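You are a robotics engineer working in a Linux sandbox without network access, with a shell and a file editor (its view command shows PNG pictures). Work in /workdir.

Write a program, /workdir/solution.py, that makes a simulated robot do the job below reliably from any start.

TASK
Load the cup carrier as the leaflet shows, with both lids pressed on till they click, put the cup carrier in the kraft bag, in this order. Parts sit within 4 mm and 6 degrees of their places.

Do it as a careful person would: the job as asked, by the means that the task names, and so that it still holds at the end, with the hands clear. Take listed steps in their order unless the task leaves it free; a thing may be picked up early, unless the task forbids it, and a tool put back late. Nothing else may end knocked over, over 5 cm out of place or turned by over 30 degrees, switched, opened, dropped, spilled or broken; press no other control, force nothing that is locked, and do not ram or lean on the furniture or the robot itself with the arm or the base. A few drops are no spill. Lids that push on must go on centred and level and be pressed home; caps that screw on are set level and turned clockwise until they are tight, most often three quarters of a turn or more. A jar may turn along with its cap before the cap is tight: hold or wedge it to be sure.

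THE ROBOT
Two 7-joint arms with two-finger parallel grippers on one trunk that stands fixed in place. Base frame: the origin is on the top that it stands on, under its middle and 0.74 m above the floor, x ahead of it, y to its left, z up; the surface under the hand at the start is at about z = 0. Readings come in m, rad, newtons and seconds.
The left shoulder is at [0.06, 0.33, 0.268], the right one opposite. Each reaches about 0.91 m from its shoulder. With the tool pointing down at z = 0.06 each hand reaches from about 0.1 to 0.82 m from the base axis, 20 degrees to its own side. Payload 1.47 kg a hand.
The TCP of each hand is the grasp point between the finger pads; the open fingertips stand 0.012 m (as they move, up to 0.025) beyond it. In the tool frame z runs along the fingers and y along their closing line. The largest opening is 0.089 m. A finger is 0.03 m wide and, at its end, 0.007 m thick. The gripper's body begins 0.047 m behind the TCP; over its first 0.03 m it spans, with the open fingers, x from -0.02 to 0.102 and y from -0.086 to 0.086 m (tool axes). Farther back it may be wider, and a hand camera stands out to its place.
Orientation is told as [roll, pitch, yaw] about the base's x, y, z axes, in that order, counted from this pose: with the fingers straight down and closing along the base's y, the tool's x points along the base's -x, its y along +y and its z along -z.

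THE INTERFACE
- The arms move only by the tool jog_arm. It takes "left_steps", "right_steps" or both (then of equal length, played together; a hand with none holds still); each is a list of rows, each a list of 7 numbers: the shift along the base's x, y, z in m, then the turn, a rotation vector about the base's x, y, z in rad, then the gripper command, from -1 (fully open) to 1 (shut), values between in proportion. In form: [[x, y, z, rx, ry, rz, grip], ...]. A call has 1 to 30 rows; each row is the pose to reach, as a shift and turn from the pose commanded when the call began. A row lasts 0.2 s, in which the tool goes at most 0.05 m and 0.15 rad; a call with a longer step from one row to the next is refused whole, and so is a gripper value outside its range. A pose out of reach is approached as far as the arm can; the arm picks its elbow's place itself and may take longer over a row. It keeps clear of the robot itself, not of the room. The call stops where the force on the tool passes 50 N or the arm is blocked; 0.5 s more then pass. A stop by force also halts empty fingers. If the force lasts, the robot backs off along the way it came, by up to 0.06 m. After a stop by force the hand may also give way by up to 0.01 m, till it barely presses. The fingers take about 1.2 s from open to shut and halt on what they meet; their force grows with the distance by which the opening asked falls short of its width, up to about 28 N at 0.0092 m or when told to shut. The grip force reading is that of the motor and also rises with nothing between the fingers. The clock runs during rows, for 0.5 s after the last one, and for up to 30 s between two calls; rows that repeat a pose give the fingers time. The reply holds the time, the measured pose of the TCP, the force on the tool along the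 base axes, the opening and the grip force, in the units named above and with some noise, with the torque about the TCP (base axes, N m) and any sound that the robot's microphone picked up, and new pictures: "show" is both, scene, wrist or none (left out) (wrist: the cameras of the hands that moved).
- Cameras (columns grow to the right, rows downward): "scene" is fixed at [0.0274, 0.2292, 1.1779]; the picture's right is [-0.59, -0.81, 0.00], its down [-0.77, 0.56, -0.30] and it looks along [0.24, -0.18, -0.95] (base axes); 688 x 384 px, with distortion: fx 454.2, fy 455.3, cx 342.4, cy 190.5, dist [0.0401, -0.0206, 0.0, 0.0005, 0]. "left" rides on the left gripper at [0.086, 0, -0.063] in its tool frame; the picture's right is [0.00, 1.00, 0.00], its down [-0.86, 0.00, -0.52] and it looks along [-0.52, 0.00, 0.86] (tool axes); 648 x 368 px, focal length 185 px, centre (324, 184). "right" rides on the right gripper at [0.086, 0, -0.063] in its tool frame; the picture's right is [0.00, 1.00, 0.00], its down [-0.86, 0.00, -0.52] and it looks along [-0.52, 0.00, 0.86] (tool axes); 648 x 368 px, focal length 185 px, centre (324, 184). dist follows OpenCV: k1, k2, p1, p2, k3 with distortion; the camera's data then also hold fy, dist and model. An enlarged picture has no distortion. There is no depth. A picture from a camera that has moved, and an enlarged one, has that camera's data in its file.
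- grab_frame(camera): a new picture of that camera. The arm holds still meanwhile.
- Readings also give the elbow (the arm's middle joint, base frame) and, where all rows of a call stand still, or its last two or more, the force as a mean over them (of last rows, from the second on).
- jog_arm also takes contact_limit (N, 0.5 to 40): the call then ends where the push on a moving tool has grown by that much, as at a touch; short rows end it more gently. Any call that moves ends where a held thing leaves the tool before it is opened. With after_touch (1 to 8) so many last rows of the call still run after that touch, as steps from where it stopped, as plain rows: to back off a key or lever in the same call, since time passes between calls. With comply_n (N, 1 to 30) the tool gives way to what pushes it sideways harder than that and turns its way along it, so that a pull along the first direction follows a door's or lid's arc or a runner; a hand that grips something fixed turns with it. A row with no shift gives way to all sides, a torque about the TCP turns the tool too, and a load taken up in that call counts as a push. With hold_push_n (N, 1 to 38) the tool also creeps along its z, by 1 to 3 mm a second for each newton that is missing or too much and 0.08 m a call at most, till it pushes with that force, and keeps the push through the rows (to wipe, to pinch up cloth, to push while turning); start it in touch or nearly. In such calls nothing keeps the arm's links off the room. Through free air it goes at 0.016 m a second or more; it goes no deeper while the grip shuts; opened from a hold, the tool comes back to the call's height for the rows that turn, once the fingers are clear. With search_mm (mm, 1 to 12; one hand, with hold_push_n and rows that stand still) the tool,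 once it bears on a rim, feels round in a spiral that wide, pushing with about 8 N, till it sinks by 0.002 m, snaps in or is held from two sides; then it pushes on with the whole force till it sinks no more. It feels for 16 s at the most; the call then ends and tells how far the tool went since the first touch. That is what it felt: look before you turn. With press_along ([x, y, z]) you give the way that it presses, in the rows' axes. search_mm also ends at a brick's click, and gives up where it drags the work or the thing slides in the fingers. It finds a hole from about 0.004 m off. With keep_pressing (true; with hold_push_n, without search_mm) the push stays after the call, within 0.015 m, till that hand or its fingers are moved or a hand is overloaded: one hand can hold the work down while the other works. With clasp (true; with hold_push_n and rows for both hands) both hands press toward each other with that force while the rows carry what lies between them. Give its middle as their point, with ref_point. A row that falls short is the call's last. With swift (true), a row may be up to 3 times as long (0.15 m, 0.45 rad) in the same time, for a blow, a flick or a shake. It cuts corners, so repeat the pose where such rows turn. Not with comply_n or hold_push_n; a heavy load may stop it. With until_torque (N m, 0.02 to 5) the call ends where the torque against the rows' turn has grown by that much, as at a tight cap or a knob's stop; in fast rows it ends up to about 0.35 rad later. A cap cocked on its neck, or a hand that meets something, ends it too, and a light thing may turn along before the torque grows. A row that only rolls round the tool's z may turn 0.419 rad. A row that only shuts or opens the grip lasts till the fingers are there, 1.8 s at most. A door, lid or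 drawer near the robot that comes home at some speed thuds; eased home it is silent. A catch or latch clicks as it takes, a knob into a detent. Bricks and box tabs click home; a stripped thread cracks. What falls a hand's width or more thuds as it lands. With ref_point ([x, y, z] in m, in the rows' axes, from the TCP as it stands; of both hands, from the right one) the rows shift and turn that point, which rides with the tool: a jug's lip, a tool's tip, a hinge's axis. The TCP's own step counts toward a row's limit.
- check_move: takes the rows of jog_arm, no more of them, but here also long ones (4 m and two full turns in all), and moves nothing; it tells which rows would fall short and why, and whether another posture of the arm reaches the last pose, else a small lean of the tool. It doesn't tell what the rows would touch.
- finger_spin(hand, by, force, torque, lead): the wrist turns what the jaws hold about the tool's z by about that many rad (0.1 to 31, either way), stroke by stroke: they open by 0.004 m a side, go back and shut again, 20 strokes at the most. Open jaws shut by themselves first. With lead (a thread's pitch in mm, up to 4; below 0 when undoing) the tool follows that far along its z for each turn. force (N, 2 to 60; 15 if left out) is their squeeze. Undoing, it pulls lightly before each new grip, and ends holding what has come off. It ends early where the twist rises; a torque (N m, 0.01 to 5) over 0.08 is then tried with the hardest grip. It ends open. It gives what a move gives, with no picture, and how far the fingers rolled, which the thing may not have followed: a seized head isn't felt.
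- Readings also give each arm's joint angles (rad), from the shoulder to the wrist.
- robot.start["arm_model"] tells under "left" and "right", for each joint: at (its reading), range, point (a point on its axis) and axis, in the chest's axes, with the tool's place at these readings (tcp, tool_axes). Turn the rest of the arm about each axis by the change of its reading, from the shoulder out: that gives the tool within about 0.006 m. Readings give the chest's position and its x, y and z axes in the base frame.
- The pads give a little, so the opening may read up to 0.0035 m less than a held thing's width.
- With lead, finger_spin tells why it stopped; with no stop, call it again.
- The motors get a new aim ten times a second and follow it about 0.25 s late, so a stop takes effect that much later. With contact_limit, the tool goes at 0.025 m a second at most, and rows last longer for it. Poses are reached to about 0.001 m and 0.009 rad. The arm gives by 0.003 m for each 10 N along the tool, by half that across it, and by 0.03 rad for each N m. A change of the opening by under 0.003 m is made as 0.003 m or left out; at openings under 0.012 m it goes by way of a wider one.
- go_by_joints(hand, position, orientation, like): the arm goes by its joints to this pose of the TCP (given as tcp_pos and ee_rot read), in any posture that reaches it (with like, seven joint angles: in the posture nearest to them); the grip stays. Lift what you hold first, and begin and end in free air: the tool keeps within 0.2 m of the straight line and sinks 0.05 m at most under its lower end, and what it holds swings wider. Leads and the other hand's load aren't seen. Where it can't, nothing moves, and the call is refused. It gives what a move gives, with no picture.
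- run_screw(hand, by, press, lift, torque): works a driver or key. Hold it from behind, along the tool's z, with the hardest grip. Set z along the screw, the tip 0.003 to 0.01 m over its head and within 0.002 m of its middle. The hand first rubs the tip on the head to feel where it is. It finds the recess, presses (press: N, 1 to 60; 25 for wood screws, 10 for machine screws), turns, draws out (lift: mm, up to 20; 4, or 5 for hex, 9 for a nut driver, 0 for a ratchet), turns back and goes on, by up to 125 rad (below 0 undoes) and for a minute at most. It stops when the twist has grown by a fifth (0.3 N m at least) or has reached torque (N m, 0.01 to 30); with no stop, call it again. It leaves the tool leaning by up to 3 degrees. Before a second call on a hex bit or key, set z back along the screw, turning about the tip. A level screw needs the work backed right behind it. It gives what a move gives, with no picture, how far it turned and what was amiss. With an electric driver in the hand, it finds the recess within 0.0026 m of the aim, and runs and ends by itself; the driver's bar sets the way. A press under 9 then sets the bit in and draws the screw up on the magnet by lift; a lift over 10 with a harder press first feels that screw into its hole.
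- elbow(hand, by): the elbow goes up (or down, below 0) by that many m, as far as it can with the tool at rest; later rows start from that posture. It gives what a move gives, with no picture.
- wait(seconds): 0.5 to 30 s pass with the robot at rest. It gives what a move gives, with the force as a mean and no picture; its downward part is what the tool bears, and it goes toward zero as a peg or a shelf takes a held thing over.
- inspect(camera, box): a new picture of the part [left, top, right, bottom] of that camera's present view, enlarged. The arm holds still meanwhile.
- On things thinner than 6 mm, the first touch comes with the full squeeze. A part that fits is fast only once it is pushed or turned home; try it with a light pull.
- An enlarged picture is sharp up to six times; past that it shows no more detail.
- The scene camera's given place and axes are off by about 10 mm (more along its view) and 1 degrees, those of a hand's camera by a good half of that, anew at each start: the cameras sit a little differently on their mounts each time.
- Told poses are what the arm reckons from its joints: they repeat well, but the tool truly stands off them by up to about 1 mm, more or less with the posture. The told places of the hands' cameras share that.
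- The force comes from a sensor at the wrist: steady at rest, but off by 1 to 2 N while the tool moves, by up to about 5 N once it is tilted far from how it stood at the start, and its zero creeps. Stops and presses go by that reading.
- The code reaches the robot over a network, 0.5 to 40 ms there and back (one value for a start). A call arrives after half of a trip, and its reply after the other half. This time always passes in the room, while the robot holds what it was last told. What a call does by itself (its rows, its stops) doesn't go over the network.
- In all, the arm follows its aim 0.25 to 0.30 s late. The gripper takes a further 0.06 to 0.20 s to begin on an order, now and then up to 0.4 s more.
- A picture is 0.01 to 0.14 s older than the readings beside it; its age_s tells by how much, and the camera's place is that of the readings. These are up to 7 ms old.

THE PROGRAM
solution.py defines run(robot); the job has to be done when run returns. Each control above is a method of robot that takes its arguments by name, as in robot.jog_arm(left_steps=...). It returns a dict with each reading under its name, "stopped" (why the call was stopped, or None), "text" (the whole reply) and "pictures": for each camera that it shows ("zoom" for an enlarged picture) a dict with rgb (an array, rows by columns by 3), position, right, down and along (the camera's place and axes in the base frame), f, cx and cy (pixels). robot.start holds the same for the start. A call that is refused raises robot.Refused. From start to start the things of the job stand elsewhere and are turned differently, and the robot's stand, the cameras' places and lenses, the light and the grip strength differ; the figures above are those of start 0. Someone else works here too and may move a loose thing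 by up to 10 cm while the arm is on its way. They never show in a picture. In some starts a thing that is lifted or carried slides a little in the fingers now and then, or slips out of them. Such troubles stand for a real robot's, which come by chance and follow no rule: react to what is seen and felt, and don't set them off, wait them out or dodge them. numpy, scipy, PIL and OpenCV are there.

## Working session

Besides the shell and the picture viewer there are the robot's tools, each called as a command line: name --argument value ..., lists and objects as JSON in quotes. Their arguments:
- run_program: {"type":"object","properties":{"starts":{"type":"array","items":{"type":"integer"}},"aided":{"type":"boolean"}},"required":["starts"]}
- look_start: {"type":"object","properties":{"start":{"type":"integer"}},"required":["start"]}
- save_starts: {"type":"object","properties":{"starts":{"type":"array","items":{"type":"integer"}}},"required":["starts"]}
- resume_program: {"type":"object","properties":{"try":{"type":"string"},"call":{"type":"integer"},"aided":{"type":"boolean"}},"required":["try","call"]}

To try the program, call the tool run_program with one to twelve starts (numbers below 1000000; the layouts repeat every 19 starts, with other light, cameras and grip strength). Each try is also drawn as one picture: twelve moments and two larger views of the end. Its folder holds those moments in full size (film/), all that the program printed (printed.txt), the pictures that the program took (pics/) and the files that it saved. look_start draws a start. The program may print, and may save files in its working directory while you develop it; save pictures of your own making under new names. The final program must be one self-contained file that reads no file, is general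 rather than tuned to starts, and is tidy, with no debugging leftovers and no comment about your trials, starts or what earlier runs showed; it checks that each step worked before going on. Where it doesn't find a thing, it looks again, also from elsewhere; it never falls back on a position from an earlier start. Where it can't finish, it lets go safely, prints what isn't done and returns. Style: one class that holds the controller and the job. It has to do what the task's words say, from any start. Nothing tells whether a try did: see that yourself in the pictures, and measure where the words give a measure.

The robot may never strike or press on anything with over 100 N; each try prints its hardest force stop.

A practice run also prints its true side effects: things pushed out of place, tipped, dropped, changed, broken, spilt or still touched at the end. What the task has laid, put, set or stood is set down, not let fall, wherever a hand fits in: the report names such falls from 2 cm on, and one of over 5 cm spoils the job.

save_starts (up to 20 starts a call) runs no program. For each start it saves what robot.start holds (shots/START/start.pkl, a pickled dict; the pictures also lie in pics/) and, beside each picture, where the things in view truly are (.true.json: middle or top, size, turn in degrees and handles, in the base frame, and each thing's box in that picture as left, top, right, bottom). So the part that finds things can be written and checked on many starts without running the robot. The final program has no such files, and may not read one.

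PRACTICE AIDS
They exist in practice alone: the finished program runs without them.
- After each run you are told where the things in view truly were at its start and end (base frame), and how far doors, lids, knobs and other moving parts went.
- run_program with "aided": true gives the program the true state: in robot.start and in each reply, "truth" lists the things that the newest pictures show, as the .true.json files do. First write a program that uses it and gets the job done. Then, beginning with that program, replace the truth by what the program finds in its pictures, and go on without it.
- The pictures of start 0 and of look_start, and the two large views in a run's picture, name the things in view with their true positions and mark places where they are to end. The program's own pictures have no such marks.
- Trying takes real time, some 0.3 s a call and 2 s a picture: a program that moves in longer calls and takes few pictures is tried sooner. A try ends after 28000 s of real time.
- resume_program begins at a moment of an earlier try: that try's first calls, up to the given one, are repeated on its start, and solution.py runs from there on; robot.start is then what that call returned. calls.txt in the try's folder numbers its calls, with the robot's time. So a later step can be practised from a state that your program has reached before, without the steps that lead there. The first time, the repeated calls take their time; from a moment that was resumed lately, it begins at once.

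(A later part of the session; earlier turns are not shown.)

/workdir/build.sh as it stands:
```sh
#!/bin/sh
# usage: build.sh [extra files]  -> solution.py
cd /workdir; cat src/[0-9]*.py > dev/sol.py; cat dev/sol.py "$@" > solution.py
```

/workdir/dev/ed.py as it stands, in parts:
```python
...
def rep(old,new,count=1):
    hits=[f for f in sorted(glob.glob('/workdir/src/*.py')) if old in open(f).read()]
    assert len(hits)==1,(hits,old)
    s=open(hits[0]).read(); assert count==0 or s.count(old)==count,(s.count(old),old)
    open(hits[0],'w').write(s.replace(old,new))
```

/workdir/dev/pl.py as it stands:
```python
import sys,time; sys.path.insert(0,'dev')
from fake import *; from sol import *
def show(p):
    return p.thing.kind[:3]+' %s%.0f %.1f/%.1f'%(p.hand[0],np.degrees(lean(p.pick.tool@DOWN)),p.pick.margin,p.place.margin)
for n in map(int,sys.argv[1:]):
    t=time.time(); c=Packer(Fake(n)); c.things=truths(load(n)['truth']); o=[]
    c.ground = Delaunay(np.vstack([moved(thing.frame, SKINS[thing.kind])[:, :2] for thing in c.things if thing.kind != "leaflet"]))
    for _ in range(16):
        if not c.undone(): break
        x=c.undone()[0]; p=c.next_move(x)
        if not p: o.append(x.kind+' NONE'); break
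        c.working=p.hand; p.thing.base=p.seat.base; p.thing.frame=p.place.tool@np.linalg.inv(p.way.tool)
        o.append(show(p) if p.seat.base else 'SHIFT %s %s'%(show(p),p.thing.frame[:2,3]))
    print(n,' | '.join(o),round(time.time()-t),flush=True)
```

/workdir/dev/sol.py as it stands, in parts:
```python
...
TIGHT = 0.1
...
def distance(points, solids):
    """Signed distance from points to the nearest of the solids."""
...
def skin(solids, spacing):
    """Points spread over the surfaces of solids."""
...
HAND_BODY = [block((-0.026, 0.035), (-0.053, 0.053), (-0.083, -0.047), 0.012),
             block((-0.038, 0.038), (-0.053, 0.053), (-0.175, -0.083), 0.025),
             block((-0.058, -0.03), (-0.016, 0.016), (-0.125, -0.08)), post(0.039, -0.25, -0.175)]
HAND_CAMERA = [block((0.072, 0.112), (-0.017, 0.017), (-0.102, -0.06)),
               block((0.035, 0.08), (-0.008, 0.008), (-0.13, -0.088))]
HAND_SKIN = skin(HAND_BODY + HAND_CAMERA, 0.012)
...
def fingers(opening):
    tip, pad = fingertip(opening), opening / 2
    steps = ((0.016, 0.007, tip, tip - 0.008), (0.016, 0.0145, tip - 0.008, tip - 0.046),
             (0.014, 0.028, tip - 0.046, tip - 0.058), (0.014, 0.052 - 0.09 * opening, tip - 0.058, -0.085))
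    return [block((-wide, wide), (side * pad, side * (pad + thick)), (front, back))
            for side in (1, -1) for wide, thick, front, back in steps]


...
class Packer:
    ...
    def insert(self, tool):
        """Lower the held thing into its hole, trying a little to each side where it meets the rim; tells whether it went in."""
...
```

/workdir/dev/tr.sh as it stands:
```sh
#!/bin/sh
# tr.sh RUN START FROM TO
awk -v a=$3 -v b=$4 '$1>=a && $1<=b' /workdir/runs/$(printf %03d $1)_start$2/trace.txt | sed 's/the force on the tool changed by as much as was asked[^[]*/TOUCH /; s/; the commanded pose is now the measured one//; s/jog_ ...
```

```bash
cd /workdir; cat dev/ed.py; cat dev/par.sh; python3 - <<'EOF'
import sys; sys.path.insert(0,'dev')
from ed import rep
rep('''        gaps = [distance(points + Z * up, near).min(1) for up in np.linspace(0, rise, 4) ** 2 / rise]
        return np.min(gaps + [points[:, :len(HAND_SKIN), 2].min(1)], 0)
''','''        gaps = [distance(points + Z * up, near).min(1) for up in np.linspace(0, rise, 4) ** 2 / rise]
        # A thin thing could pass between the points of the hand, so its own points are tried as well.
        for solid in near:
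            if solid[1].min() < 0.008:
                spikes = (skin([solid], 0.02) - tools[:, None, :3, 3]) @ tools[:, :3, :3]
                gaps.append(distance(spikes, HAND_BODY + HAND_CAMERA + fingers(opening)).min(1))
        return np.min(gaps + [points[:, :len(HAND_SKIN), 2].min(1)], 0)
''')
EOF
./build.sh dev/trace.py; (time python3 dev/pl.py 3 0 > /tmp/a.txt &  python3 dev/pl.py 12 1 > /tmp/b.txt; wait); cat /tmp/a.txt /tmp/b.txt
```

```text
import glob
def rep(old,new,count=1):
    hits=[f for f in sorted(glob.glob('/workdir/src/*.py')) if old in open(f).read()]
    assert len(hits)==1,(hits,old)
    s=open(hits[0]).read(); assert count==0 or s.count(old)==count,(s.count(old),old)
    open(hits[0],'w').write(s.replace(old,new))
#!/bin/sh
export OMP_NUM_THREADS=1 OPENBLAS_NUM_THREADS=1
cd /workdir; python3 $1 0 1 2 3 4 5 6 7 8 9 > /tmp/a.txt 2>&1 &  python3 $1 10 11 12 13 14 15 16 17 18 > /tmp/b.txt 2>&1; wait; cat /tmp/a.txt /tmp/b.txt
3 via l17 1.0/1.0 | via l34 1.0/0.5 | SHIFT car l0 1.0/1.0 [0.4  0.14] | nap l34 0.6/0.5 | cup l0 1.0/0.9 | cup l0 1.0/0.9 | lid l34 1.0/0.8 | lid l0 1.0/0.8 | str l0 1.0/1.0 | str l0 1.0/1.0 | car l0 1.0/1.0 20
0 via l17 1.0/1.0 | via l26 1.0/1.0 | nap l34 0.6/0.5 | cup l0 1.0/0.9 | cup l0 1.0/0.8 | lid l0 1.0/0.8 | lid r0 0.8/0.8 | str l0 1.0/1.0 | str l0 1.0/1.0 | car r0 1.0/1.0 13
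12 via l17 1.0/1.0 | via r0 1.0/0.3 | SHIFT car r0 1.0/1.0 [ 0.36 -0.2 ] | nap r34 0.5/0.5 | cup r0 1.0/0.9 | cup r9 0.9/1.0 | lid l0 0.5/0.8 | lid l0 0.9/0.8 | str l0 1.0/1.0 | str r0 1.0/1.0 | car r0 1.0/1.0 24
1 via l17 1.0/1.0 | via r0 1.0/0.4 | nap r34 0.6/0.5 | cup r0 1.0/0.9 | cup r0 0.9/0.9 | lid l9 1.0/0.8 | lid l0 1.0/0.8 | str l0 1.0/1.0 | str r0 1.0/0.7 | car r0 1.0/1.0 17
real	0m32.865s
user	0m32.027s
sys	0m0.446s
```

```bash
cd /workdir; python3 - <<'EOF'
import sys; sys.path.insert(0,'dev')
from ed import rep
rep("np.sqrt(margin) - 0.3 * (margin < TIGHT)","np.sqrt(margin) - 0.8 * (margin < TIGHT)")
EOF
./build.sh dev/trace.py; time dev/par.sh dev/pl.py; cat dev/par2.sh; cat /tmp/hard.txt | head -5; sed -n 1,60p dev/mc.py
```

```text
0 via l17 1.0/1.0 | via l26 1.0/1.0 | nap l34 0.6/0.5 | cup l0 1.0/0.9 | cup l0 1.0/0.8 | lid l0 1.0/0.8 | lid r0 0.8/0.8 | str l0 1.0/1.0 | str l0 1.0/1.0 | car r0 1.0/1.0 14
1 via l17 1.0/1.0 | via r0 1.0/0.4 | nap r34 0.6/0.5 | cup r0 1.0/0.9 | cup r0 0.9/0.9 | lid l9 1.0/0.8 | lid l0 1.0/0.8 | str l0 1.0/1.0 | str r0 1.0/0.7 | car r0 1.0/1.0 19
2 via l17 1.0/1.0 | via l0 1.0/0.4 | nap l34 0.6/0.5 | cup l0 1.0/0.9 | cup l0 1.0/0.9 | SHIFT car l0 1.0/1.0 [0.32 0.22] | lid l26 0.7/0.8 | lid l26 0.5/0.8 | str l0 1.0/1.0 | str l0 0.9/1.0 | car l0 1.0/1.0 32
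3 via l17 1.0/1.0 | via l34 1.0/0.5 | SHIFT car l0 1.0/1.0 [0.4  0.14] | nap l34 0.6/0.5 | cup l0 1.0/0.9 | cup l0 1.0/0.9 | lid l34 1.0/0.8 | lid l0 1.0/0.8 | str l0 1.0/1.0 | str l0 1.0/1.0 | car l0 1.0/1.0 17
4 via l17 1.0/1.0 | via l17 1.0/1.0 | nap r34 0.5/0.5 | SHIFT car r0 1.0/1.0 [0.18 0.04] | cup r0 0.9/0.9 | cup r0 1.0/0.9 | lid r0 1.0/0.8 | lid r0 0.7/0.8 | str r17 1.0/1.0 | str r0 0.8/1.0 | car r0 1.0/1.0 25
5 via l17 1.0/1.0 | via l17 1.0/1.0 | nap l34 0.5/0.5 | cup l0 1.0/0.9 | cup l17 1.0/1.0 | lid l0 1.0/0.8 | lid l0 1.0/0.8 | str l0 1.0/1.0 | str l0 1.0/1.0 | car r0 1.0/1.0 12
6 via r17 0.9/1.0 | SHIFT car r0 1.0/1.0 [0.28 0.02] | via l17 1.0/1.0 | nap l34 0.4/0.5 | cup l0 1.0/0.9 | cup l0 1.0/0.9 | lid r9 0.9/0.8 | lid l0 1.0/0.8 | str l0 1.0/1.0 | str l0 1.0/1.0 | car r0 1.0/1.0 21
7 via l17 1.0/1.0 | via l0 0.3/0.4 | nap l34 0.6/0.4 | cup l0 1.0/0.9 | cup l0 1.0/0.9 | lid r9 0.7/0.8 | lid l17 1.0/0.8 | str l0 1.0/1.0 | str l0 1.0/0.8 | car r0 1.0/1.0 12
8 via l17 1.0/1.0 | via l9 1.0/0.6 | nap l34 0.6/0.5 | cup l17 0.9/1.0 | cup l0 1.0/0.8 | lid l0 1.0/0.8 | lid l0 1.0/0.8 | str l0 1.0/1.0 | str r0 1.0/1.0 | car r0 1.0/1.0 15
9 via l17 1.0/1.0 | via l17 1.0/1.0 | nap l34 0.6/0.5 | cup l0 1.0/0.9 | cup l0 1.0/0.5 | lid l0 1.0/0.8 | lid r17 0.4/0.8 | str r0 1.0/1.0 | str r0 1.0/1.0 | car r0 1.0/1.0 12
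10 via l26 0.3/1.0 | via l0 1.0/0.4 | nap l34 0.6/0.5 | cup l0 1.0/0.9 | cup l0 1.0/0.9 | lid l0 1.0/0.8 | lid l0 1.0/0.8 | str l0 1.0/1.0 | str r9 1.0/0.9 | car r0 1.0/1.0 15
11 via l17 1.0/1.0 | via l0 1.0/0.4 | nap l34 0.6/0.5 | cup r0 1.0/0.9 | cup l0 1.0/0.9 | lid l0 1.0/0.8 | lid l0 1.0/0.8 | str l0 1.0/1.0 | str l0 1.0/1.0 | car r0 1.0/1.0 11
12 via l17 1.0/1.0 | via r0 1.0/0.3 | SHIFT car r0 1.0/1.0 [ 0.36 -0.2 ] | nap r34 0.5/0.5 | cup r0 1.0/0.9 | cup r9 0.9/1.0 | lid l0 0.5/0.8 | lid l0 0.9/0.8 | str l0 1.0/1.0 | str r0 1.0/1.0 | car r0 1.0/1.0 24
13 via l26 1.0/0.8 | SHIFT car l0 1.0/1.0 [0.24 0.06] | via l17 1.0/1.0 | SHIFT nap l41 0.1/1.0 [0.36 0.32] | nap l17 1.0/0.2 | cup l0 1.0/0.9 | cup l0 1.0/0.9 | lid r0 0.6/0.8 | lid l0 1.0/0.8 | str l0 1.0/1.0 | str l0 1.0/1.0 | car r0 1.0/1.0 98
14 via l17 1.0/0.9 | via l17 1.0/1.0 | nap l34 0.6/0.5 | cup l0 1.0/0.9 | cup l0 1.0/0.5 | lid l0 1.0/0.8 | lid r9 0.9/0.8 | str l0 1.0/1.0 | str l0 1.0/1.0 | car r0 1.0/1.0 12
15 via l17 1.0/1.0 | via l17 1.0/1.0 | nap l34 0.6/0.5 | cup l0 0.9/0.7 | cup l0 1.0/0.9 | lid l0 1.0/0.8 | lid l26 0.6/0.8 | str l0 1.0/1.0 | str l0 1.0/1.0 | car r0 1.0/1.0 14
16 via l17 1.0/1.0 | via l0 1.0/0.4 | nap l34 0.6/0.5 | cup l0 1.0/0.9 | cup l9 1.0/0.5 | lid l26 1.0/0.8 | lid l0 1.0/0.8 | str l0 1.0/1.0 | str l0 1.0/1.0 | car l0 1.0/1.0 14
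17 via l17 1.0/1.0 | via l17 1.0/1.0 | nap l34 0.6/0.5 | SHIFT car r9 0.3/1.0 [ 0.2  -0.16] | cup r0 1.0/0.9 | cup r9 1.0/1.0 | lid r0 0.5/0.8 | lid r0 1.0/0.8 | str r0 1.0/1.0 | str r0 1.0/1.0 | car r0 1.0/1.0 26
18 via l26 1.0/1.0 | via l17 1.0/1.0 | nap l34 0.7/0.5 | cup l0 1.0/0.9 | cup l0 1.0/0.9 | lid l0 1.0/0.8 | lid r0 0.7/0.8 | str r0 1.0/1.0 | str r0 1.0/1.0 | car r0 1.0/1.0 13
#!/bin/sh
# par2.sh SCRIPT args...  (spread over two cores)
export OMP_NUM_THREADS=1 OPENBLAS_NUM_THREADS=1
cd /workdir; s=$1; shift; printf '%s\n' "$@" | xargs -P2 -n1 python3 $s 2>&1
0:vial:1
0:lid:5
1:vial:3
1:napkin:0
2:napkin:0
import sys,time,os; sys.path.insert(0,'dev')
from fake import *; from sol import *
KINDS=os.environ.get('KINDS','vial,napkin,cup,lid,straw').split(','); N=int(os.environ.get('N',2)); FULL=os.environ.get('FULL')
RESTS={'vial':rests('vial',[np.pi/2]),'cup':rests('cup',[1.503]),'straw':rests('straw',[np.pi/2]),'lid':[np.eye(4)]+rests('lid',[np.pi]),
       'napkin':rests('napkin',[np.pi/2])*3+rests('napkin',[np.pi/2],axes=(Y,))*2+[np.eye(4)]}
def show(p):
    q=getattr(p,'place',p.pick)
    return p.thing.kind[:3]+' %s%.0f/%.0f %.1f/%.1f'%(p.hand[0],np.degrees(lean(p.pick.tool@DOWN)),np.degrees(lean(q.tool@DOWN)),p.pick.margin,q.margin)
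def scene(n,kind,j):
    rng=np.random.default_rng([n,ORDER.index(kind),j]); k=0 if kind=='napkin' else j%2
    c=Packer(Fake(n)); c.things=truths(load(n)['truth'])
    c.ground = Delaunay(np.vstack([moved(thing.frame, SKINS[thing.kind])[:, :2] for thing in c.things if thing.kind != "leaflet"]))
    m=0
    while True:
        x=c.undone()[0]
        if x.kind==kind:
            if m==k: break
            m+=1
        s=c.seats(x)[0]; x.base,x.place=s.base,s.place
    o=x.frame[:3,3]*[1,1,0]; x.base=None
    sol=[s for t in c.things if t is not x for s in placed(t.frame,SOLIDS[t.kind])]+c.feet()+placed(c.all('bag')[0].frame,[block((-0.09,0.09),(-0.13,0.13),(0,0.15))])
    pts=skin(SOLIDS[kind],0.006); free=lambda f: distance(moved(f,pts),sol).min()>0
    while True:
        a,b,d=rng.uniform(0,2*np.pi,3); r=abs(rng.normal(0,0.07))+0.01
        f=pose(o+r*np.array([np.cos(b),np.sin(b),0]),Z*a)@RESTS[kind][rng.integers(len(RESTS[kind]))]
        if free(f): break
    for _ in range(15):
        g=pose(0.002*np.array([np.cos(d),np.sin(d),0]))@f
        if not free(g): break
        f=g
    x.place=f; return c,x
def play(c,x):
    o=[]
    for _ in range(7):
        if c.seated(x): break
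        if x.kind=='lid' and x.frame[2,2]<0 and c.best_pick(x): o.append('FLIP'); break
        p=c.next_move(x)
        if not p:
            p=c.plan_push(x)
            if not p: o.append('NONE'); break
            o.append('PUSH %s%.0f %.1f %s'%(p.hand[0],np.degrees(lean(p.station.tool@DOWN)),p.station.margin,p.shift[:2])); x.place=pose(p.shift)@x.place; continue
        c.working=p.hand; p.thing.base=p.seat.base; p.thing.frame=p.place.tool@np.linalg.inv(p.way.tool)
        o.append(show(p) if p.seat.base else 'SHIFT %s'%show(p))
    else: o.append('LOOP')
    return o
def near(c,x):
    P=moved(x.frame,SKINS[x.kind]); d=[(distance(P,placed(t.frame,SOLIDS[t.kind])).min(),t.kind) for t in c.things if t is not x]+[(distance(P,[s]).min(),k) for s,k in zip(c.feet(),('LEFT','RIGHT','MAST'))]
    return ' '.join('%s:%.0f'%(k,1e3*v) for v,k in sorted(d)[:3] if v<0.09)
if __name__=='__main__':
  for a in sys.argv[1:]:
    n=int(a.split(':')[0])
    for kind,j in [(a.split(':')[1],int(a.split(':')[2]))] if ':' in a else product(KINDS,range(N)):
        t=time.time(); c,x=scene(n,kind,j); tag='%d:%s:%d'%(n,kind,j); info='(%.2f %.2f up%d) %s'%(*x.frame[:2,3],np.argmax(abs(x.frame[2,:3])),near(c,x))
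        if FULL: o=play(c,x)
        else:
            p=next(c.picks(x),None); o=['pick %.2f'%p[2].margin if p else 'NOPICK']
        print(tag,' | '.join(o),info,'%.0fs'%(time.time()-t),flush=True)
real	3m47.211s
user	6m39.694s
sys	0m5.037s
```

run_program --starts '[65,66,67,68,71,72,73,74,75,79,88,89]' --aided true

```text
start 65: the program ran to its end; ended at 679 s after 500 calls; force stops 0; side effects: none; picture: runs/045_start65/film.png
truly, at the start (base frame, m): cup carrier middle [0.325, -0.205, 0.089], turned -54.0 degrees; black tea cup middle [0.21, 0.291, 0.058], turned 32.0 degrees; syrup vial middle [0.416, 0.217, 0.035], turned 80.0 degrees; green tea cup middle [0.306, -0.016, 0.058], turned 8.0 degrees; syrup vial middle [0.415, 0.124, 0.035], turned 33.0 degrees; paper-wrapped straw middle [0.272, 0.17, 0.08], turned -102.0 degrees; paper-wrapped straw middle [0.223, 0.181, 0.08], turned -102.0 degrees; napkin bundle middle [0.15, 0.197, 0.05], turned 168.0 degrees; sip lid middle [0.164, -0.001, 0.01], turned 160.0 degrees; sip lid middle [0.29, 0.079, 0.01], turned -62.0 degrees; kraft bag middle [0.259, -0.46, 0.075]
truly, at the end (base frame, m): cup carrier middle [0.26, -0.457, 0.089], turned 90.0 degrees; black tea cup middle [0.277, -0.508, 0.07], turned -23.0 degrees; syrup vial middle [0.224, -0.408, 0.047], turned 156.0 degrees; green tea cup middle [0.278, -0.407, 0.07], turned 51.0 degrees; syrup vial middle [0.224, -0.506, 0.047], turned -160.0 degrees; paper-wrapped straw middle [0.224, -0.377, 0.087], turned -7.0 degrees; paper-wrapped straw middle [0.224, -0.538, 0.087], turned -60.0 degrees; napkin bundle middle [0.225, -0.456, 0.057], turned 90.0 degrees; sip lid middle [0.277, -0.508, 0.132], turned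 -135.0 degrees; sip lid middle [0.278, -0.407, 0.132], turned -35.0 degrees; kraft bag middle [0.256, -0.46, 0.075]
find again vial 108
shifted vial 160

start 66: the program ran to its end; ended at 680 s after 521 calls; force stops 0; side effects: none; picture: runs/045_start66/film.png
truly, at the start (base frame, m): cup carrier middle [0.32, -0.163, 0.089], turned -18.0 degrees; black tea cup middle [0.13, 0.096, 0.058], turned 106.0 degrees; syrup vial middle [0.466, 0.288, 0.035], turned -145.0 degrees; green tea cup middle [0.272, 0.108, 0.058], turned 107.0 degrees; syrup vial middle [0.485, 0.233, 0.035], turned -135.0 degrees; paper-wrapped straw middle [0.317, 0.228, 0.08], turned -90.0 degrees; paper-wrapped straw middle [0.267, 0.228, 0.08], turned -90.0 degrees; napkin bundle middle [0.192, 0.228, 0.05], turned -180.0 degrees; sip lid middle [0.352, 0.336, 0.01], turned -130.0 degrees; sip lid middle [0.027, 0.226, 0.01], turned 107.0 degrees; kraft bag middle [0.259, -0.41, 0.075]
truly, at the end (base frame, m): cup carrier middle [0.257, -0.411, 0.089], turned 90.0 degrees; black tea cup middle [0.274, -0.463, 0.07], turned -151.0 degrees; syrup vial middle [0.221, -0.361, 0.047], turned 99.0 degrees; green tea cup middle [0.276, -0.359, 0.07], turned 129.0 degrees; syrup vial middle [0.22, -0.46, 0.047], turned 180.0 degrees; paper-wrapped straw middle [0.22, -0.33, 0.087], turned 3.0 degrees; paper-wrapped straw middle [0.22, -0.491, 0.087], turned 94.0 degrees; napkin bundle middle [0.219, -0.411, 0.057], turned 90.0 degrees; sip lid middle [0.276, -0.359, 0.132], turned -125.0 degrees; sip lid middle [0.274, -0.463, 0.132], turned -44.0 degrees; kraft bag middle [0.256, -0.409, 0.074]

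start 67: the program ran to its end; ended at 668 s after 509 calls; force stops 0; side effects: none; picture: runs/045_start67/film.png
truly, at the start (base frame, m): cup carrier middle [0.189, -0.148, 0.089], turned 74.0 degrees; black tea cup middle [0.345, -0.001, 0.058], turned 6.0 degrees; syrup vial middle [0.166, 0.313, 0.035], turned 154.0 degrees; green tea cup middle [0.413, 0.236, 0.058], turned 28.0 degrees; syrup vial middle [0.106, 0.05, 0.035], turned 164.0 degrees; paper-wrapped straw middle [0.293, 0.249, 0.08], turned -85.0 degrees; paper-wrapped straw middle [0.243, 0.245, 0.08], turned -85.0 degrees; napkin bundle middle [0.168, 0.238, 0.05], turned -175.0 degrees; sip lid middle [0.326, 0.11, 0.01], turned 15.0 degrees; sip lid middle [0.396, 0.383, 0.01], turned -28.0 degrees; kraft bag middle [0.259, -0.41, 0.075]; leaflet middle [0.607, 0.049, 0.133], turned -95.0 degrees
truly, at the end (base frame, m): cup carrier middle [0.257, -0.41, 0.089], turned 90.0 degrees; black tea cup middle [0.273, -0.461, 0.07], turned -130.0 degrees; syrup vial middle [0.22, -0.458, 0.047], turned -12.0 degrees; green tea cup middle [0.274, -0.358, 0.07], turned -157.0 degrees; syrup vial middle [0.22, -0.36, 0.047], turned -106.0 degrees; paper-wrapped straw middle [0.22, -0.49, 0.087], turned 105.0 degrees; paper-wrapped straw middle [0.22, -0.329, 0.087], turned -135.0 degrees; napkin bundle middle [0.219, -0.41, 0.057], turned 90.0 degrees; sip lid middle [0.273, -0.461, 0.132], turned -106.0 degrees; sip lid middle [0.274, -0.358, 0.132], turned 164.0 degrees; kraft bag middle [0.255, -0.409, 0.075]
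find again cup 202
find again cup 272

start 68: the program ran to its end; ended at 623 s after 478 calls; force stops 0; side effects: none; picture: runs/045_start68/film.png
truly, at the start (base frame, m): cup carrier middle [0.228, 0.077, 0.089], turned -47.0 degrees; black tea cup middle [0.245, 0.263, 0.058], turned 172.0 degrees; syrup vial middle [0.437, 0.378, 0.035], turned -9.0 degrees; green tea cup middle [0.373, 0.624, 0.058], turned -21.0 degrees; syrup vial middle [0.018, 0.601, 0.035], turned -83.0 degrees; paper-wrapped straw middle [0.35, 0.42, 0.08], turned -108.0 degrees; paper-wrapped straw middle [0.302, 0.435, 0.08], turned -108.0 degrees; napkin bundle middle [0.231, 0.458, 0.05], turned 162.0 degrees; sip lid middle [0.347, 0.337, 0.01], turned -175.0 degrees; sip lid middle [0.352, 0.246, 0.01], turned 175.0 degrees; kraft bag middle [0.259, -0.21, 0.075]
truly, at the end (base frame, m): cup carrier middle [0.257, -0.21, 0.089], turned -90.0 degrees; black tea cup middle [0.24, -0.156, 0.07], turned 155.0 degrees; syrup vial middle [0.295, -0.161, 0.047], turned 171.0 degrees; green tea cup middle [0.24, -0.26, 0.07], turned -68.0 degrees; syrup vial middle [0.294, -0.259, 0.047], turned 100.0 degrees; paper-wrapped straw middle [0.292, -0.29, 0.087], turned -107.0 degrees; paper-wrapped straw middle [0.294, -0.129, 0.087], turned 29.0 degrees; napkin bundle middle [0.294, -0.209, 0.057], turned 90.0 degrees; sip lid middle [0.24, -0.26, 0.132], turned 49.0 degrees; sip lid middle [0.24, -0.156, 0.132], turned 54.0 degrees; kraft bag middle [0.256, -0.211, 0.075]
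truly, parts that move: light switch rocker turns from -7 (shut) to 7 (open) degrees: 7 at the start, 7 to 7 on the way, 7 at the end
find again straw 339

start 71: the program ran to its end; ended at 597 s after 459 calls; force stops 0; side effects: none; picture: runs/045_start71/film.png
truly, at the start (base frame, m): cup carrier middle [0.147, -0.124, 0.089], turned -70.0 degrees; black tea cup middle [0.356, -0.148, 0.058], turned -57.0 degrees; syrup vial middle [0.409, 0.314, 0.035], turned 92.0 degrees; green tea cup middle [0.4, 0.098, 0.058], turned -91.0 degrees; syrup vial middle [0.158, 0.175, 0.035], turned 84.0 degrees; paper-wrapped straw middle [0.346, 0.248, 0.08], turned -88.0 degrees; paper-wrapped straw middle [0.296, 0.246, 0.08], turned -88.0 degrees; napkin bundle middle [0.221, 0.244, 0.05], turned -178.0 degrees; sip lid middle [0.24, 0.091, 0.01], turned -64.0 degrees; sip lid middle [0.242, 0.346, 0.01], turned -102.0 degrees; kraft bag middle [0.259, -0.41, 0.075]
truly, at the end (base frame, m): cup carrier middle [0.257, -0.411, 0.089], turned -91.0 degrees; black tea cup middle [0.24, -0.36, 0.07], turned -89.0 degrees; syrup vial middle [0.293, -0.46, 0.047], turned 32.0 degrees; green tea cup middle [0.24, -0.463, 0.07], turned -62.0 degrees; syrup vial middle [0.294, -0.363, 0.047], turned -157.0 degrees; paper-wrapped straw middle [0.294, -0.332, 0.087], turned 60.0 degrees; paper-wrapped straw middle [0.293, -0.491, 0.087], turned -136.0 degrees; napkin bundle middle [0.295, -0.411, 0.057], turned -91.0 degrees; sip lid middle [0.24, -0.463, 0.132], turned -64.0 degrees; sip lid middle [0.24, -0.36, 0.132], turned -134.0 degrees; kraft bag middle [0.258, -0.41, 0.075]

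start 72: the program ran to its end; ended at 543 s after 426 calls; force stops 0; side effects: none; picture: runs/045_start72/film.png
truly, at the start (base frame, m): cup carrier middle [0.263, 0.04, 0.089], turned 14.0 degrees; black tea cup middle [0.247, 0.243, 0.058], turned -111.0 degrees; syrup vial middle [0.198, 0.162, 0.035], turned -136.0 degrees; green tea cup middle [0.21, 0.573, 0.058], turned -101.0 degrees; syrup vial middle [0.283, 0.525, 0.035], turned 47.0 degrees; paper-wrapped straw middle [0.423, 0.398, 0.08], turned -84.0 degrees; paper-wrapped straw middle [0.373, 0.393, 0.08], turned -84.0 degrees; napkin bundle middle [0.298, 0.385, 0.05], turned -174.0 degrees; sip lid middle [0.409, 0.181, 0.01], turned -40.0 degrees; sip lid middle [0.131, 0.434, 0.01], turned 46.0 degrees; kraft bag middle [0.259, -0.21, 0.075]
truly, at the end (base frame, m): cup carrier middle [0.258, -0.209, 0.089], turned -90.0 degrees; black tea cup middle [0.241, -0.157, 0.07], turned 96.0 degrees; syrup vial middle [0.295, -0.16, 0.047], turned 13.0 degrees; green tea cup middle [0.241, -0.26, 0.07], turned 168.0 degrees; syrup vial middle [0.295, -0.258, 0.047], turned -72.0 degrees; paper-wrapped straw middle [0.296, -0.13, 0.087], turned 45.0 degrees; paper-wrapped straw middle [0.295, -0.29, 0.087], turned 62.0 degrees; napkin bundle middle [0.295, -0.21, 0.057], turned 90.0 degrees; sip lid middle [0.241, -0.157, 0.132], turned -175.0 degrees; sip lid middle [0.241, -0.26, 0.132], turned -119.0 degrees; kraft bag middle [0.257, -0.21, 0.075]

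start 73: the program ran to its end; ended at 534 s after 428 calls; force stops 0; side effects: none; picture: runs/045_start73/film.png
truly, at the start (base frame, m): cup carrier middle [0.228, 0.124, 0.089], turned -20.0 degrees; black tea cup middle [0.317, 0.302, 0.058], turned -23.0 degrees; syrup vial middle [0.17, 0.686, 0.035], turned 77.0 degrees; green tea cup middle [0.346, 0.521, 0.058], turned 14.0 degrees; syrup vial middle [0.339, 0.388, 0.035], turned -17.0 degrees; paper-wrapped straw middle [0.269, 0.51, 0.08], turned -89.0 degrees; paper-wrapped straw middle [0.219, 0.509, 0.08], turned -89.0 degrees; napkin bundle middle [0.144, 0.508, 0.05], turned -179.0 degrees; sip lid middle [0.213, 0.359, 0.01], turned -163.0 degrees; sip lid middle [-0.008, 0.576, 0.01], turned -157.0 degrees; kraft bag middle [0.259, -0.11, 0.075]
truly, at the end (base frame, m): cup carrier middle [0.255, -0.109, 0.089], turned 90.0 degrees; black tea cup middle [0.271, -0.163, 0.07], turned -145.0 degrees; syrup vial middle [0.218, -0.061, 0.047], turned 77.0 degrees; green tea cup middle [0.271, -0.058, 0.07], turned 60.0 degrees; syrup vial middle [0.218, -0.158, 0.047], turned 12.0 degrees; paper-wrapped straw middle [0.218, -0.19, 0.087], turned -168.0 degrees; paper-wrapped straw middle [0.218, -0.029, 0.087], turned 44.0 degrees; napkin bundle middle [0.218, -0.109, 0.057], turned -90.0 degrees; sip lid middle [0.271, -0.058, 0.132], turned -87.0 degrees; sip lid middle [0.271, -0.163, 0.132], turned -171.0 degrees; kraft bag middle [0.26, -0.112, 0.075]

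start 74: the program ran to its end; ended at 685 s after 484 calls; force stops 0; side effects: none; picture: runs/045_start74/film.png
truly, at the start (base frame, m): cup carrier middle [0.094, -0.202, 0.089], turned 3.0 degrees; black tea cup middle [0.269, -0.034, 0.058], turned -148.0 degrees; syrup vial middle [0.402, 0.242, 0.035], turned 128.0 degrees; green tea cup middle [0.203, 0.234, 0.058], turned 52.0 degrees; syrup vial middle [0.057, 0.137, 0.035], turned 116.0 degrees; paper-wrapped straw middle [0.375, 0.077, 0.08], turned -111.0 degrees; paper-wrapped straw middle [0.328, 0.094, 0.08], turned -111.0 degrees; napkin bundle middle [0.258, 0.121, 0.05], turned 159.0 degrees; sip lid middle [0.115, -0.001, 0.01], turned 41.0 degrees; sip lid middle [0.321, -0.267, 0.01], turned 32.0 degrees; kraft bag middle [0.259, -0.51, 0.075]; leaflet middle [0.54, 0.014, 0.133], turned -92.0 degrees
truly, at the end (base frame, m): cup carrier middle [0.266, -0.51, 0.089], turned 89.0 degrees; black tea cup middle [0.282, -0.561, 0.07], turned -15.0 degrees; syrup vial middle [0.229, -0.559, 0.047], turned 33.0 degrees; green tea cup middle [0.283, -0.457, 0.07], turned 127.0 degrees; syrup vial middle [0.23, -0.46, 0.047], turned -128.0 degrees; paper-wrapped straw middle [0.228, -0.589, 0.087], turned 44.0 degrees; napkin bundle middle [0.227, -0.508, 0.057], turned -91.0 degrees; sip lid middle [0.282, -0.561, 0.132], turned -95.0 degrees; sip lid middle [0.283, -0.457, 0.132], turned -44.0 degrees; kraft bag middle [0.255, -0.51, 0.075]
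not in carrier 211
shifted carrier 234

start 75: the program ran to its end; ended at 665 s after 535 calls; force stops 0; side effects: none; picture: runs/045_start75/film.png
truly, at the start (base frame, m): cup carrier middle [0.247, -0.188, 0.089], turned -77.0 degrees; black tea cup middle [0.333, 0.263, 0.058], turned -107.0 degrees; syrup vial middle [0.211, 0.322, 0.035], turned 61.0 degrees; green tea cup middle [0.406, -0.103, 0.058], turned -57.0 degrees; syrup vial middle [0.169, 0.045, 0.035], turned 152.0 degrees; paper-wrapped straw middle [0.345, 0.132, 0.08], turned -90.0 degrees; paper-wrapped straw middle [0.295, 0.132, 0.08], turned -90.0 degrees; napkin bundle middle [0.22, 0.131, 0.05], turned -180.0 degrees; sip lid middle [0.351, 0.022, 0.01], turned 127.0 degrees; sip lid middle [0.071, 0.156, 0.01], turned -178.0 degrees; kraft bag middle [0.259, -0.51, 0.075]; leaflet middle [0.577, 0.027, 0.133], turned -94.0 degrees
truly, at the end (base frame, m): cup carrier middle [0.255, -0.51, 0.089], turned 90.0 degrees; black tea cup middle [0.273, -0.561, 0.07], turned -151.0 degrees; syrup vial middle [0.219, -0.559, 0.047], turned -36.0 degrees; green tea cup middle [0.272, -0.459, 0.07], turned 78.0 degrees; syrup vial middle [0.218, -0.461, 0.047], turned 3.0 degrees; paper-wrapped straw middle [0.219, -0.591, 0.087], turned 59.0 degrees; paper-wrapped straw middle [0.217, -0.431, 0.087], turned 30.0 degrees; napkin bundle middle [0.22, -0.51, 0.057], turned 90.0 degrees; sip lid middle [0.273, -0.561, 0.132], turned 54.0 degrees; sip lid middle [0.272, -0.459, 0.132], turned 61.0 degrees; kraft bag middle [0.257, -0.512, 0.074]
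not in cup 214
find again lid 273
find again lid 306

start 79: the program ran to its end; ended at 603 s after 460 calls; force stops 0; side effects: none; picture: runs/045_start79/film.png
truly, at the start (base frame, m): cup carrier middle [0.237, 0.211, 0.089], turned 16.0 degrees; black tea cup middle [0.408, 0.359, 0.058], turned -55.0 degrees; syrup vial middle [0.078, 0.554, 0.035], turned 159.0 degrees; green tea cup middle [0.302, 0.668, 0.058], turned -52.0 degrees; syrup vial middle [0.129, 0.588, 0.035], turned 80.0 degrees; paper-wrapped straw middle [0.356, 0.529, 0.08], turned -59.0 degrees; paper-wrapped straw middle [0.314, 0.503, 0.08], turned -59.0 degrees; napkin bundle middle [0.249, 0.464, 0.05], turned -149.0 degrees; sip lid middle [0.177, 0.356, 0.01], turned -164.0 degrees; sip lid middle [0.077, 0.682, 0.01], turned 15.0 degrees; kraft bag middle [0.259, -0.11, 0.075]
truly, at the end (base frame, m): cup carrier middle [0.256, -0.109, 0.089], turned 90.0 degrees; black tea cup middle [0.273, -0.161, 0.07], turned -54.0 degrees; syrup vial middle [0.219, -0.061, 0.047], turned 175.0 degrees; green tea cup middle [0.272, -0.058, 0.07], turned 67.0 degrees; syrup vial middle [0.218, -0.159, 0.047], turned -40.0 degrees; paper-wrapped straw middle [0.218, -0.189, 0.087], turned -165.0 degrees; paper-wrapped straw middle [0.22, -0.029, 0.087], turned 105.0 degrees; napkin bundle middle [0.219, -0.111, 0.057], turned -90.0 degrees; sip lid middle [0.273, -0.161, 0.132], turned -89.0 degrees; sip lid middle [0.273, -0.058, 0.132], turned 90.0 degrees; kraft bag middle [0.256, -0.11, 0.075]
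shifted carrier 181

start 88: the program ran to its end; ended at 618 s after 467 calls; force stops 0; side effects: none; picture: runs/045_start88/film.png
truly, at the start (base frame, m): cup carrier middle [0.287, -0.255, 0.089], turned 128.0 degrees; black tea cup middle [0.278, -0.087, 0.058], turned -111.0 degrees; syrup vial middle [0.388, 0.254, 0.035], turned -139.0 degrees; green tea cup middle [-0.014, 0.202, 0.058], turned -95.0 degrees; syrup vial middle [0.31, 0.237, 0.035], turned -160.0 degrees; paper-wrapped straw middle [0.376, 0.141, 0.08], turned -75.0 degrees; paper-wrapped straw middle [0.328, 0.128, 0.08], turned -75.0 degrees; napkin bundle middle [0.255, 0.109, 0.05], turned -165.0 degrees; sip lid middle [0.089, -0.165, 0.01], turned -157.0 degrees; sip lid middle [0.119, 0.044, 0.01], turned -6.0 degrees; kraft bag middle [0.259, -0.51, 0.075]; leaflet middle [0.583, -0.11, 0.133], turned -77.0 degrees
truly, at the end (base frame, m): cup carrier middle [0.269, -0.51, 0.089], turned 90.0 degrees; black tea cup middle [0.285, -0.561, 0.07], turned 38.0 degrees; syrup vial middle [0.232, -0.46, 0.047], turned -34.0 degrees; green tea cup middle [0.286, -0.459, 0.07], turned 116.0 degrees; syrup vial middle [0.232, -0.559, 0.047], turned -131.0 degrees; paper-wrapped straw middle [0.233, -0.589, 0.087], turned 76.0 degrees; paper-wrapped straw middle [0.233, -0.429, 0.087], turned 45.0 degrees; napkin bundle middle [0.232, -0.51, 0.057], turned -90.0 degrees; sip lid middle [0.285, -0.561, 0.132], turned 142.0 degrees; sip lid middle [0.286, -0.459, 0.132], turned -96.0 degrees; kraft bag middle [0.256, -0.513, 0.075]
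shifted carrier 189

start 89: the program ran to its end; ended at 693 s after 505 calls; force stops 0; side effects: none; picture: runs/045_start89/film.png
truly, at the start (base frame, m): cup carrier middle [0.264, 0.013, 0.089], turned -171.0 degrees; black tea cup middle [0.386, 0.186, 0.058], turned -62.0 degrees; syrup vial middle [0.12, 0.574, 0.035], turned 135.0 degrees; green tea cup middle [0.26, 0.252, 0.058], turned -32.0 degrees; syrup vial middle [0.381, 0.425, 0.035], turned 130.0 degrees; paper-wrapped straw middle [0.287, 0.444, 0.08], turned -69.0 degrees; paper-wrapped straw middle [0.241, 0.426, 0.08], turned -69.0 degrees; napkin bundle middle [0.17, 0.399, 0.05], turned -159.0 degrees; sip lid middle [0.061, 0.158, 0.01], turned 154.0 degrees; sip lid middle [0.233, 0.561, 0.01], turned -73.0 degrees; kraft bag middle [0.259, -0.21, 0.075]
truly, at the end (base frame, m): cup carrier middle [0.256, -0.21, 0.089], turned -90.0 degrees; black tea cup middle [0.239, -0.156, 0.07], turned -33.0 degrees; syrup vial middle [0.293, -0.259, 0.047], turned -29.0 degrees; green tea cup middle [0.238, -0.261, 0.07], turned -17.0 degrees; syrup vial middle [0.293, -0.161, 0.047], turned -155.0 degrees; paper-wrapped straw middle [0.293, -0.13, 0.087], turned 75.0 degrees; paper-wrapped straw middle [0.292, -0.29, 0.087], turned 90.0 degrees; napkin bundle middle [0.293, -0.21, 0.057], turned 90.0 degrees; sip lid middle [0.238, -0.261, 0.132], turned 4.0 degrees; sip lid middle [0.239, -0.156, 0.132], turned -163.0 degrees; kraft bag middle [0.259, -0.211, 0.075]
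truly, parts that move: light switch rocker turns from -7 (shut) to 7 (open) degrees: 7 at the start, 7 to 7 on the way, 7 at the end
shifted carrier 152
shifted napkin 212
```

```bash
cd /workdir; dev/tr.sh 45 74 195 225; dev/tr.sh 45 74 370 500 | grep -v wide; echo; dev/tr.sh 45 75 200 225
```

```text
 199   285    fit#65 zoom carrier q 0.81 n 255 d [ 0.1  0.1 -0.1] [ 0.  -0.  -0.1] err [-0.7  1.  -0.6] tilt 0.0/0
 203   288    fit#68 zoom carrier q 0.83 n 238 d [ 0.1  0.1 -0.2] [-0.   0.  -0.1] err [-1.   0.8 -0.7] tilt 0.0/0
 206   295 PUT carrier None width 0.0060
 211   309    fit#69 HELD carrier q 0.79 d [ 2.8  0.  -0.3] [-0.3 12.1  0.2] err [-2.2 -1.9  0.4] tilt 11.9/13
 211   309   NOT IN [ 173.5 -184.5  196.8] lean 11.9
 211   309   MISSING []
 212   310   snap#4 advance cup
 212   310 PUT carrier None width 0.0060
 223   370    fit#70 HELD carrier q 0.77 d [-1.8  0.1  0.8] [ 0.1  0.2 -0.1] err [-0.6 -0.6 -0.2] tilt 0.3/1
 372   533    fit#161 multi straw q 0.65 err [-0.4  0.5  0. ] tilt 0.9/0
 376   536    fit#164 multi straw q 0.66 err [-1.3  0.4 -0.1] tilt 0.4/0
 379   543 PUT straw carrier width 0.0100
 383   547    fit#166 zoom carrier q 0.76 n 134 d [-0.2  0.3  0.5] [-0.   0.   0.1] err [-1.1 -0.3 -0. ] tilt 0.0/0
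 384   547    fit#167 HELD straw q 0.93 d [ 2.7 -0.6 -1.8] [-0.  -0.7  0. ] err [-0.4  1.4  1.4] tilt 0.3/0
 388   550    fit#168 zoom carrier q 0.68 n 55 d [0.  0.1 0.1] [ 0. -0. -0.] err [-1.1  0.1 -0.4] tilt 0.0/0
 389   550    fit#169 HELD straw q 0.89 d [ 0.3  0.2 -0.3] [-0.  -0.1 -0. ] err [0.  1.1 1.6] tilt 0.2/0
 392   554    stop row 10 (right hand): TOUCH [] [ 231.6 -195.4  165.8] [-0.2, 0.4, 0.6] 0.01
 397   559    fit#171 multi straw q 0.85 err [-0.5  1.2  0.1] tilt 1.0/0
 397   559   done [80.1 34.4 12.1] lean 1.0
 397   559   snap#10 advance straw
 397   559 TAKE straw right lean 0 margins 1.00 1.00 [372.6  76.1   5.1] -> carrier
 402   565    fit#174 multi straw q 0.77 err [-0.6  0.5 -0. ] tilt 1.0/0
 406   568    fit#176 multi straw q 0.87 err [-1.   0.   0.1] tilt 0.6/0
 409   576 PUT straw carrier width 0.0095
 413   580    fit#179 zoom carrier q 0.70 n 114 d [-0.3  0.6 -0.1] [ 0.  -0.   0.1] err [-1.1  0.1 -0.6] tilt 0.0/0
 414   580    fit#180 HELD straw q 0.73 d [-0.5  0.4  0.4] [-0.  -0.5 -0. ] err [-1.4  1.2 -1.1] tilt 0.4/1
 418   583    fit#182 zoom carrier q 0.62 n 83 d [-0.3  0.5 -0.3] [-0.   0.   0.1] err [-0.9  0.2 -0.8] tilt 0.0/0
 419   583    fit#183 HELD straw q 0.89 d [ 0.8 -0.1 -0.9] [-0.1 -0.1 -0. ] err [-1.  -0.1  0.2] tilt 0.3/0
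 422   587    stop row 10 (right hand): TOUCH [] [ 388.  -152.7  166.1] [-0.2, 0.1, 0.8] 0.0095
 427   592    fit#186 multi straw q 0.87 err [ 0.2 -0.5  0.1] tilt 0.7/0
 427   592   done [-80.8  36.6  12.1] lean 0.7
 427   592   snap#11 advance carrier
 427   592 TAKE carrier right lean 0 margins 1.00 1.00 [ 300.4 -138.4    0. ] -> bag
 432   598    fit#188 zoom carrier q 0.78 n 103 d [-0.1 -0.1 -0.1] [ 0.  -0.   0.1] err [-1.1 -0.2 -0.6] tilt 0.0/0
 436   601    fit#189 zoom carrier q 0.75 n 82 d [0.2 0.6 0.4] [-0.  -0.  -0.3] err [-1.   0.1 -0.1] tilt 0.0/0
 439   607 PUT carrier bag width 0.0060
 447   633    fit#191 HELD carrier q 0.73 d [ 2.   0.2 -0.4] [ 0.  -1.3  0. ] err [-0.1  0.6  0.7] tilt 1.3/0
 451   635    fit#193 HELD carrier q 0.75 d [-0.2 -0.1 -0.1] [0.  0.1 0. ] err [ 0.6 -0.2  0.5] tilt 0.3/1
 453   644    stop row 30 (right hand): TOUCH [] [ 278.7 -509.6  179.4] [0.2, 0.2, -5.6] 0.006
 458   649    fit#195 zoom carrier q 0.67 n 112 d [-2.7 -0.1 -3.5] [-0.  -0.  -0.2] err [-1.5  0.  -3. ] tilt 0.0/0
 458   649   done [10.  -0.2  1. ] lean 0.0
 458   649   snap#12 straighten
 463   656    fit#196 multi straw q 0.21 err [0.1 0.6 1. ] tilt 0.7/0
 463   656 STRAIGHTEN False 5 calls
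 463   656   snap#13 straighten
 468   663    fit#197 multi straw q 0.71 err [-0.2 -0.2  1.1] tilt 0.4/0
 468   663 STRAIGHTEN True 5 calls
 468   663   snap#14 straighten
 473   667    fit#198 multi straw q 0.81 err [-0.5  0.4  1.5] tilt 4.4/4
 478   677 STRAIGHTEN False 10 calls
 478   677   snap#15 straighten
 483   681    fit#199 multi straw q 0.73 err [ 0.1 -0.7  1.4] tilt 0.6/0
 483   681 STRAIGHTEN True 5 calls

 201   267 PUT cup carrier width 0.0588
 205   270    fit#74 zoom carrier q 0.80 n 247 d [ 0.1 -0.1 -0.5] [-0. -0.  0.] err [ 0.8 -1.3 -1. ] tilt 0.0/0
 206   270    fit#75 HELD cup q 0.82 d [ 0.4  0.4 -0.6] [-0.   0.3 -0. ] err [ 0.4 -1.4  0.3] tilt 0.2/0
 210   274    fit#79 zoom carrier q 0.86 n 136 d [ 0.2 -0.1  0.1] [-0.  -0.  -0.1] err [ 0.9 -1.3 -0.4] tilt 0.0/0
 211   274    fit#80 HELD cup q 0.90 d [-0.2 -0.1  0. ] [-0.  -0.1  0. ] err [ 0.4 -1.4  0.6] tilt 0.3/0
 214   279    stop row 11 (left hand): TOUCH [] [ 219.3 -141.8  132.8] [-0.3, 0.4, -2.2] 0.0588
 214   279   NOT IN [ 219.7 -142.5   16.5] lean 0.3
 214   279   MISSING []
 215   281   snap#4 advance cup
 215   281 PUT cup carrier width 0.0588
 219   286    fit#83 zoom carrier q 0.81 n 145 d [-0.2 -0.2 -0.4] [-0.  -0.   0.2] err [ 0.8  0.2 -0.9] tilt 0.0/0
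 220   286    fit#84 HELD cup q 0.67 d [-0.6 -0.2 10.4] [-0.1 -0.4  0. ] err [0.4 0.9 0.8] tilt 0.6/1
 224   289    fit#87 zoom carrier q 0.81 n 99 d [ 0.1 -0.3 -1.6] [0.  0.  0.2] err [ 1.1 -0.1 -2.1] tilt 0.0/0
 225   289    fit#88 HELD cup q 0.67 d [ 0.2  0.2 -0.6] [-0.  -0.1 -0. ] err [0.9 0.8 0.8] tilt 0.2/0
```

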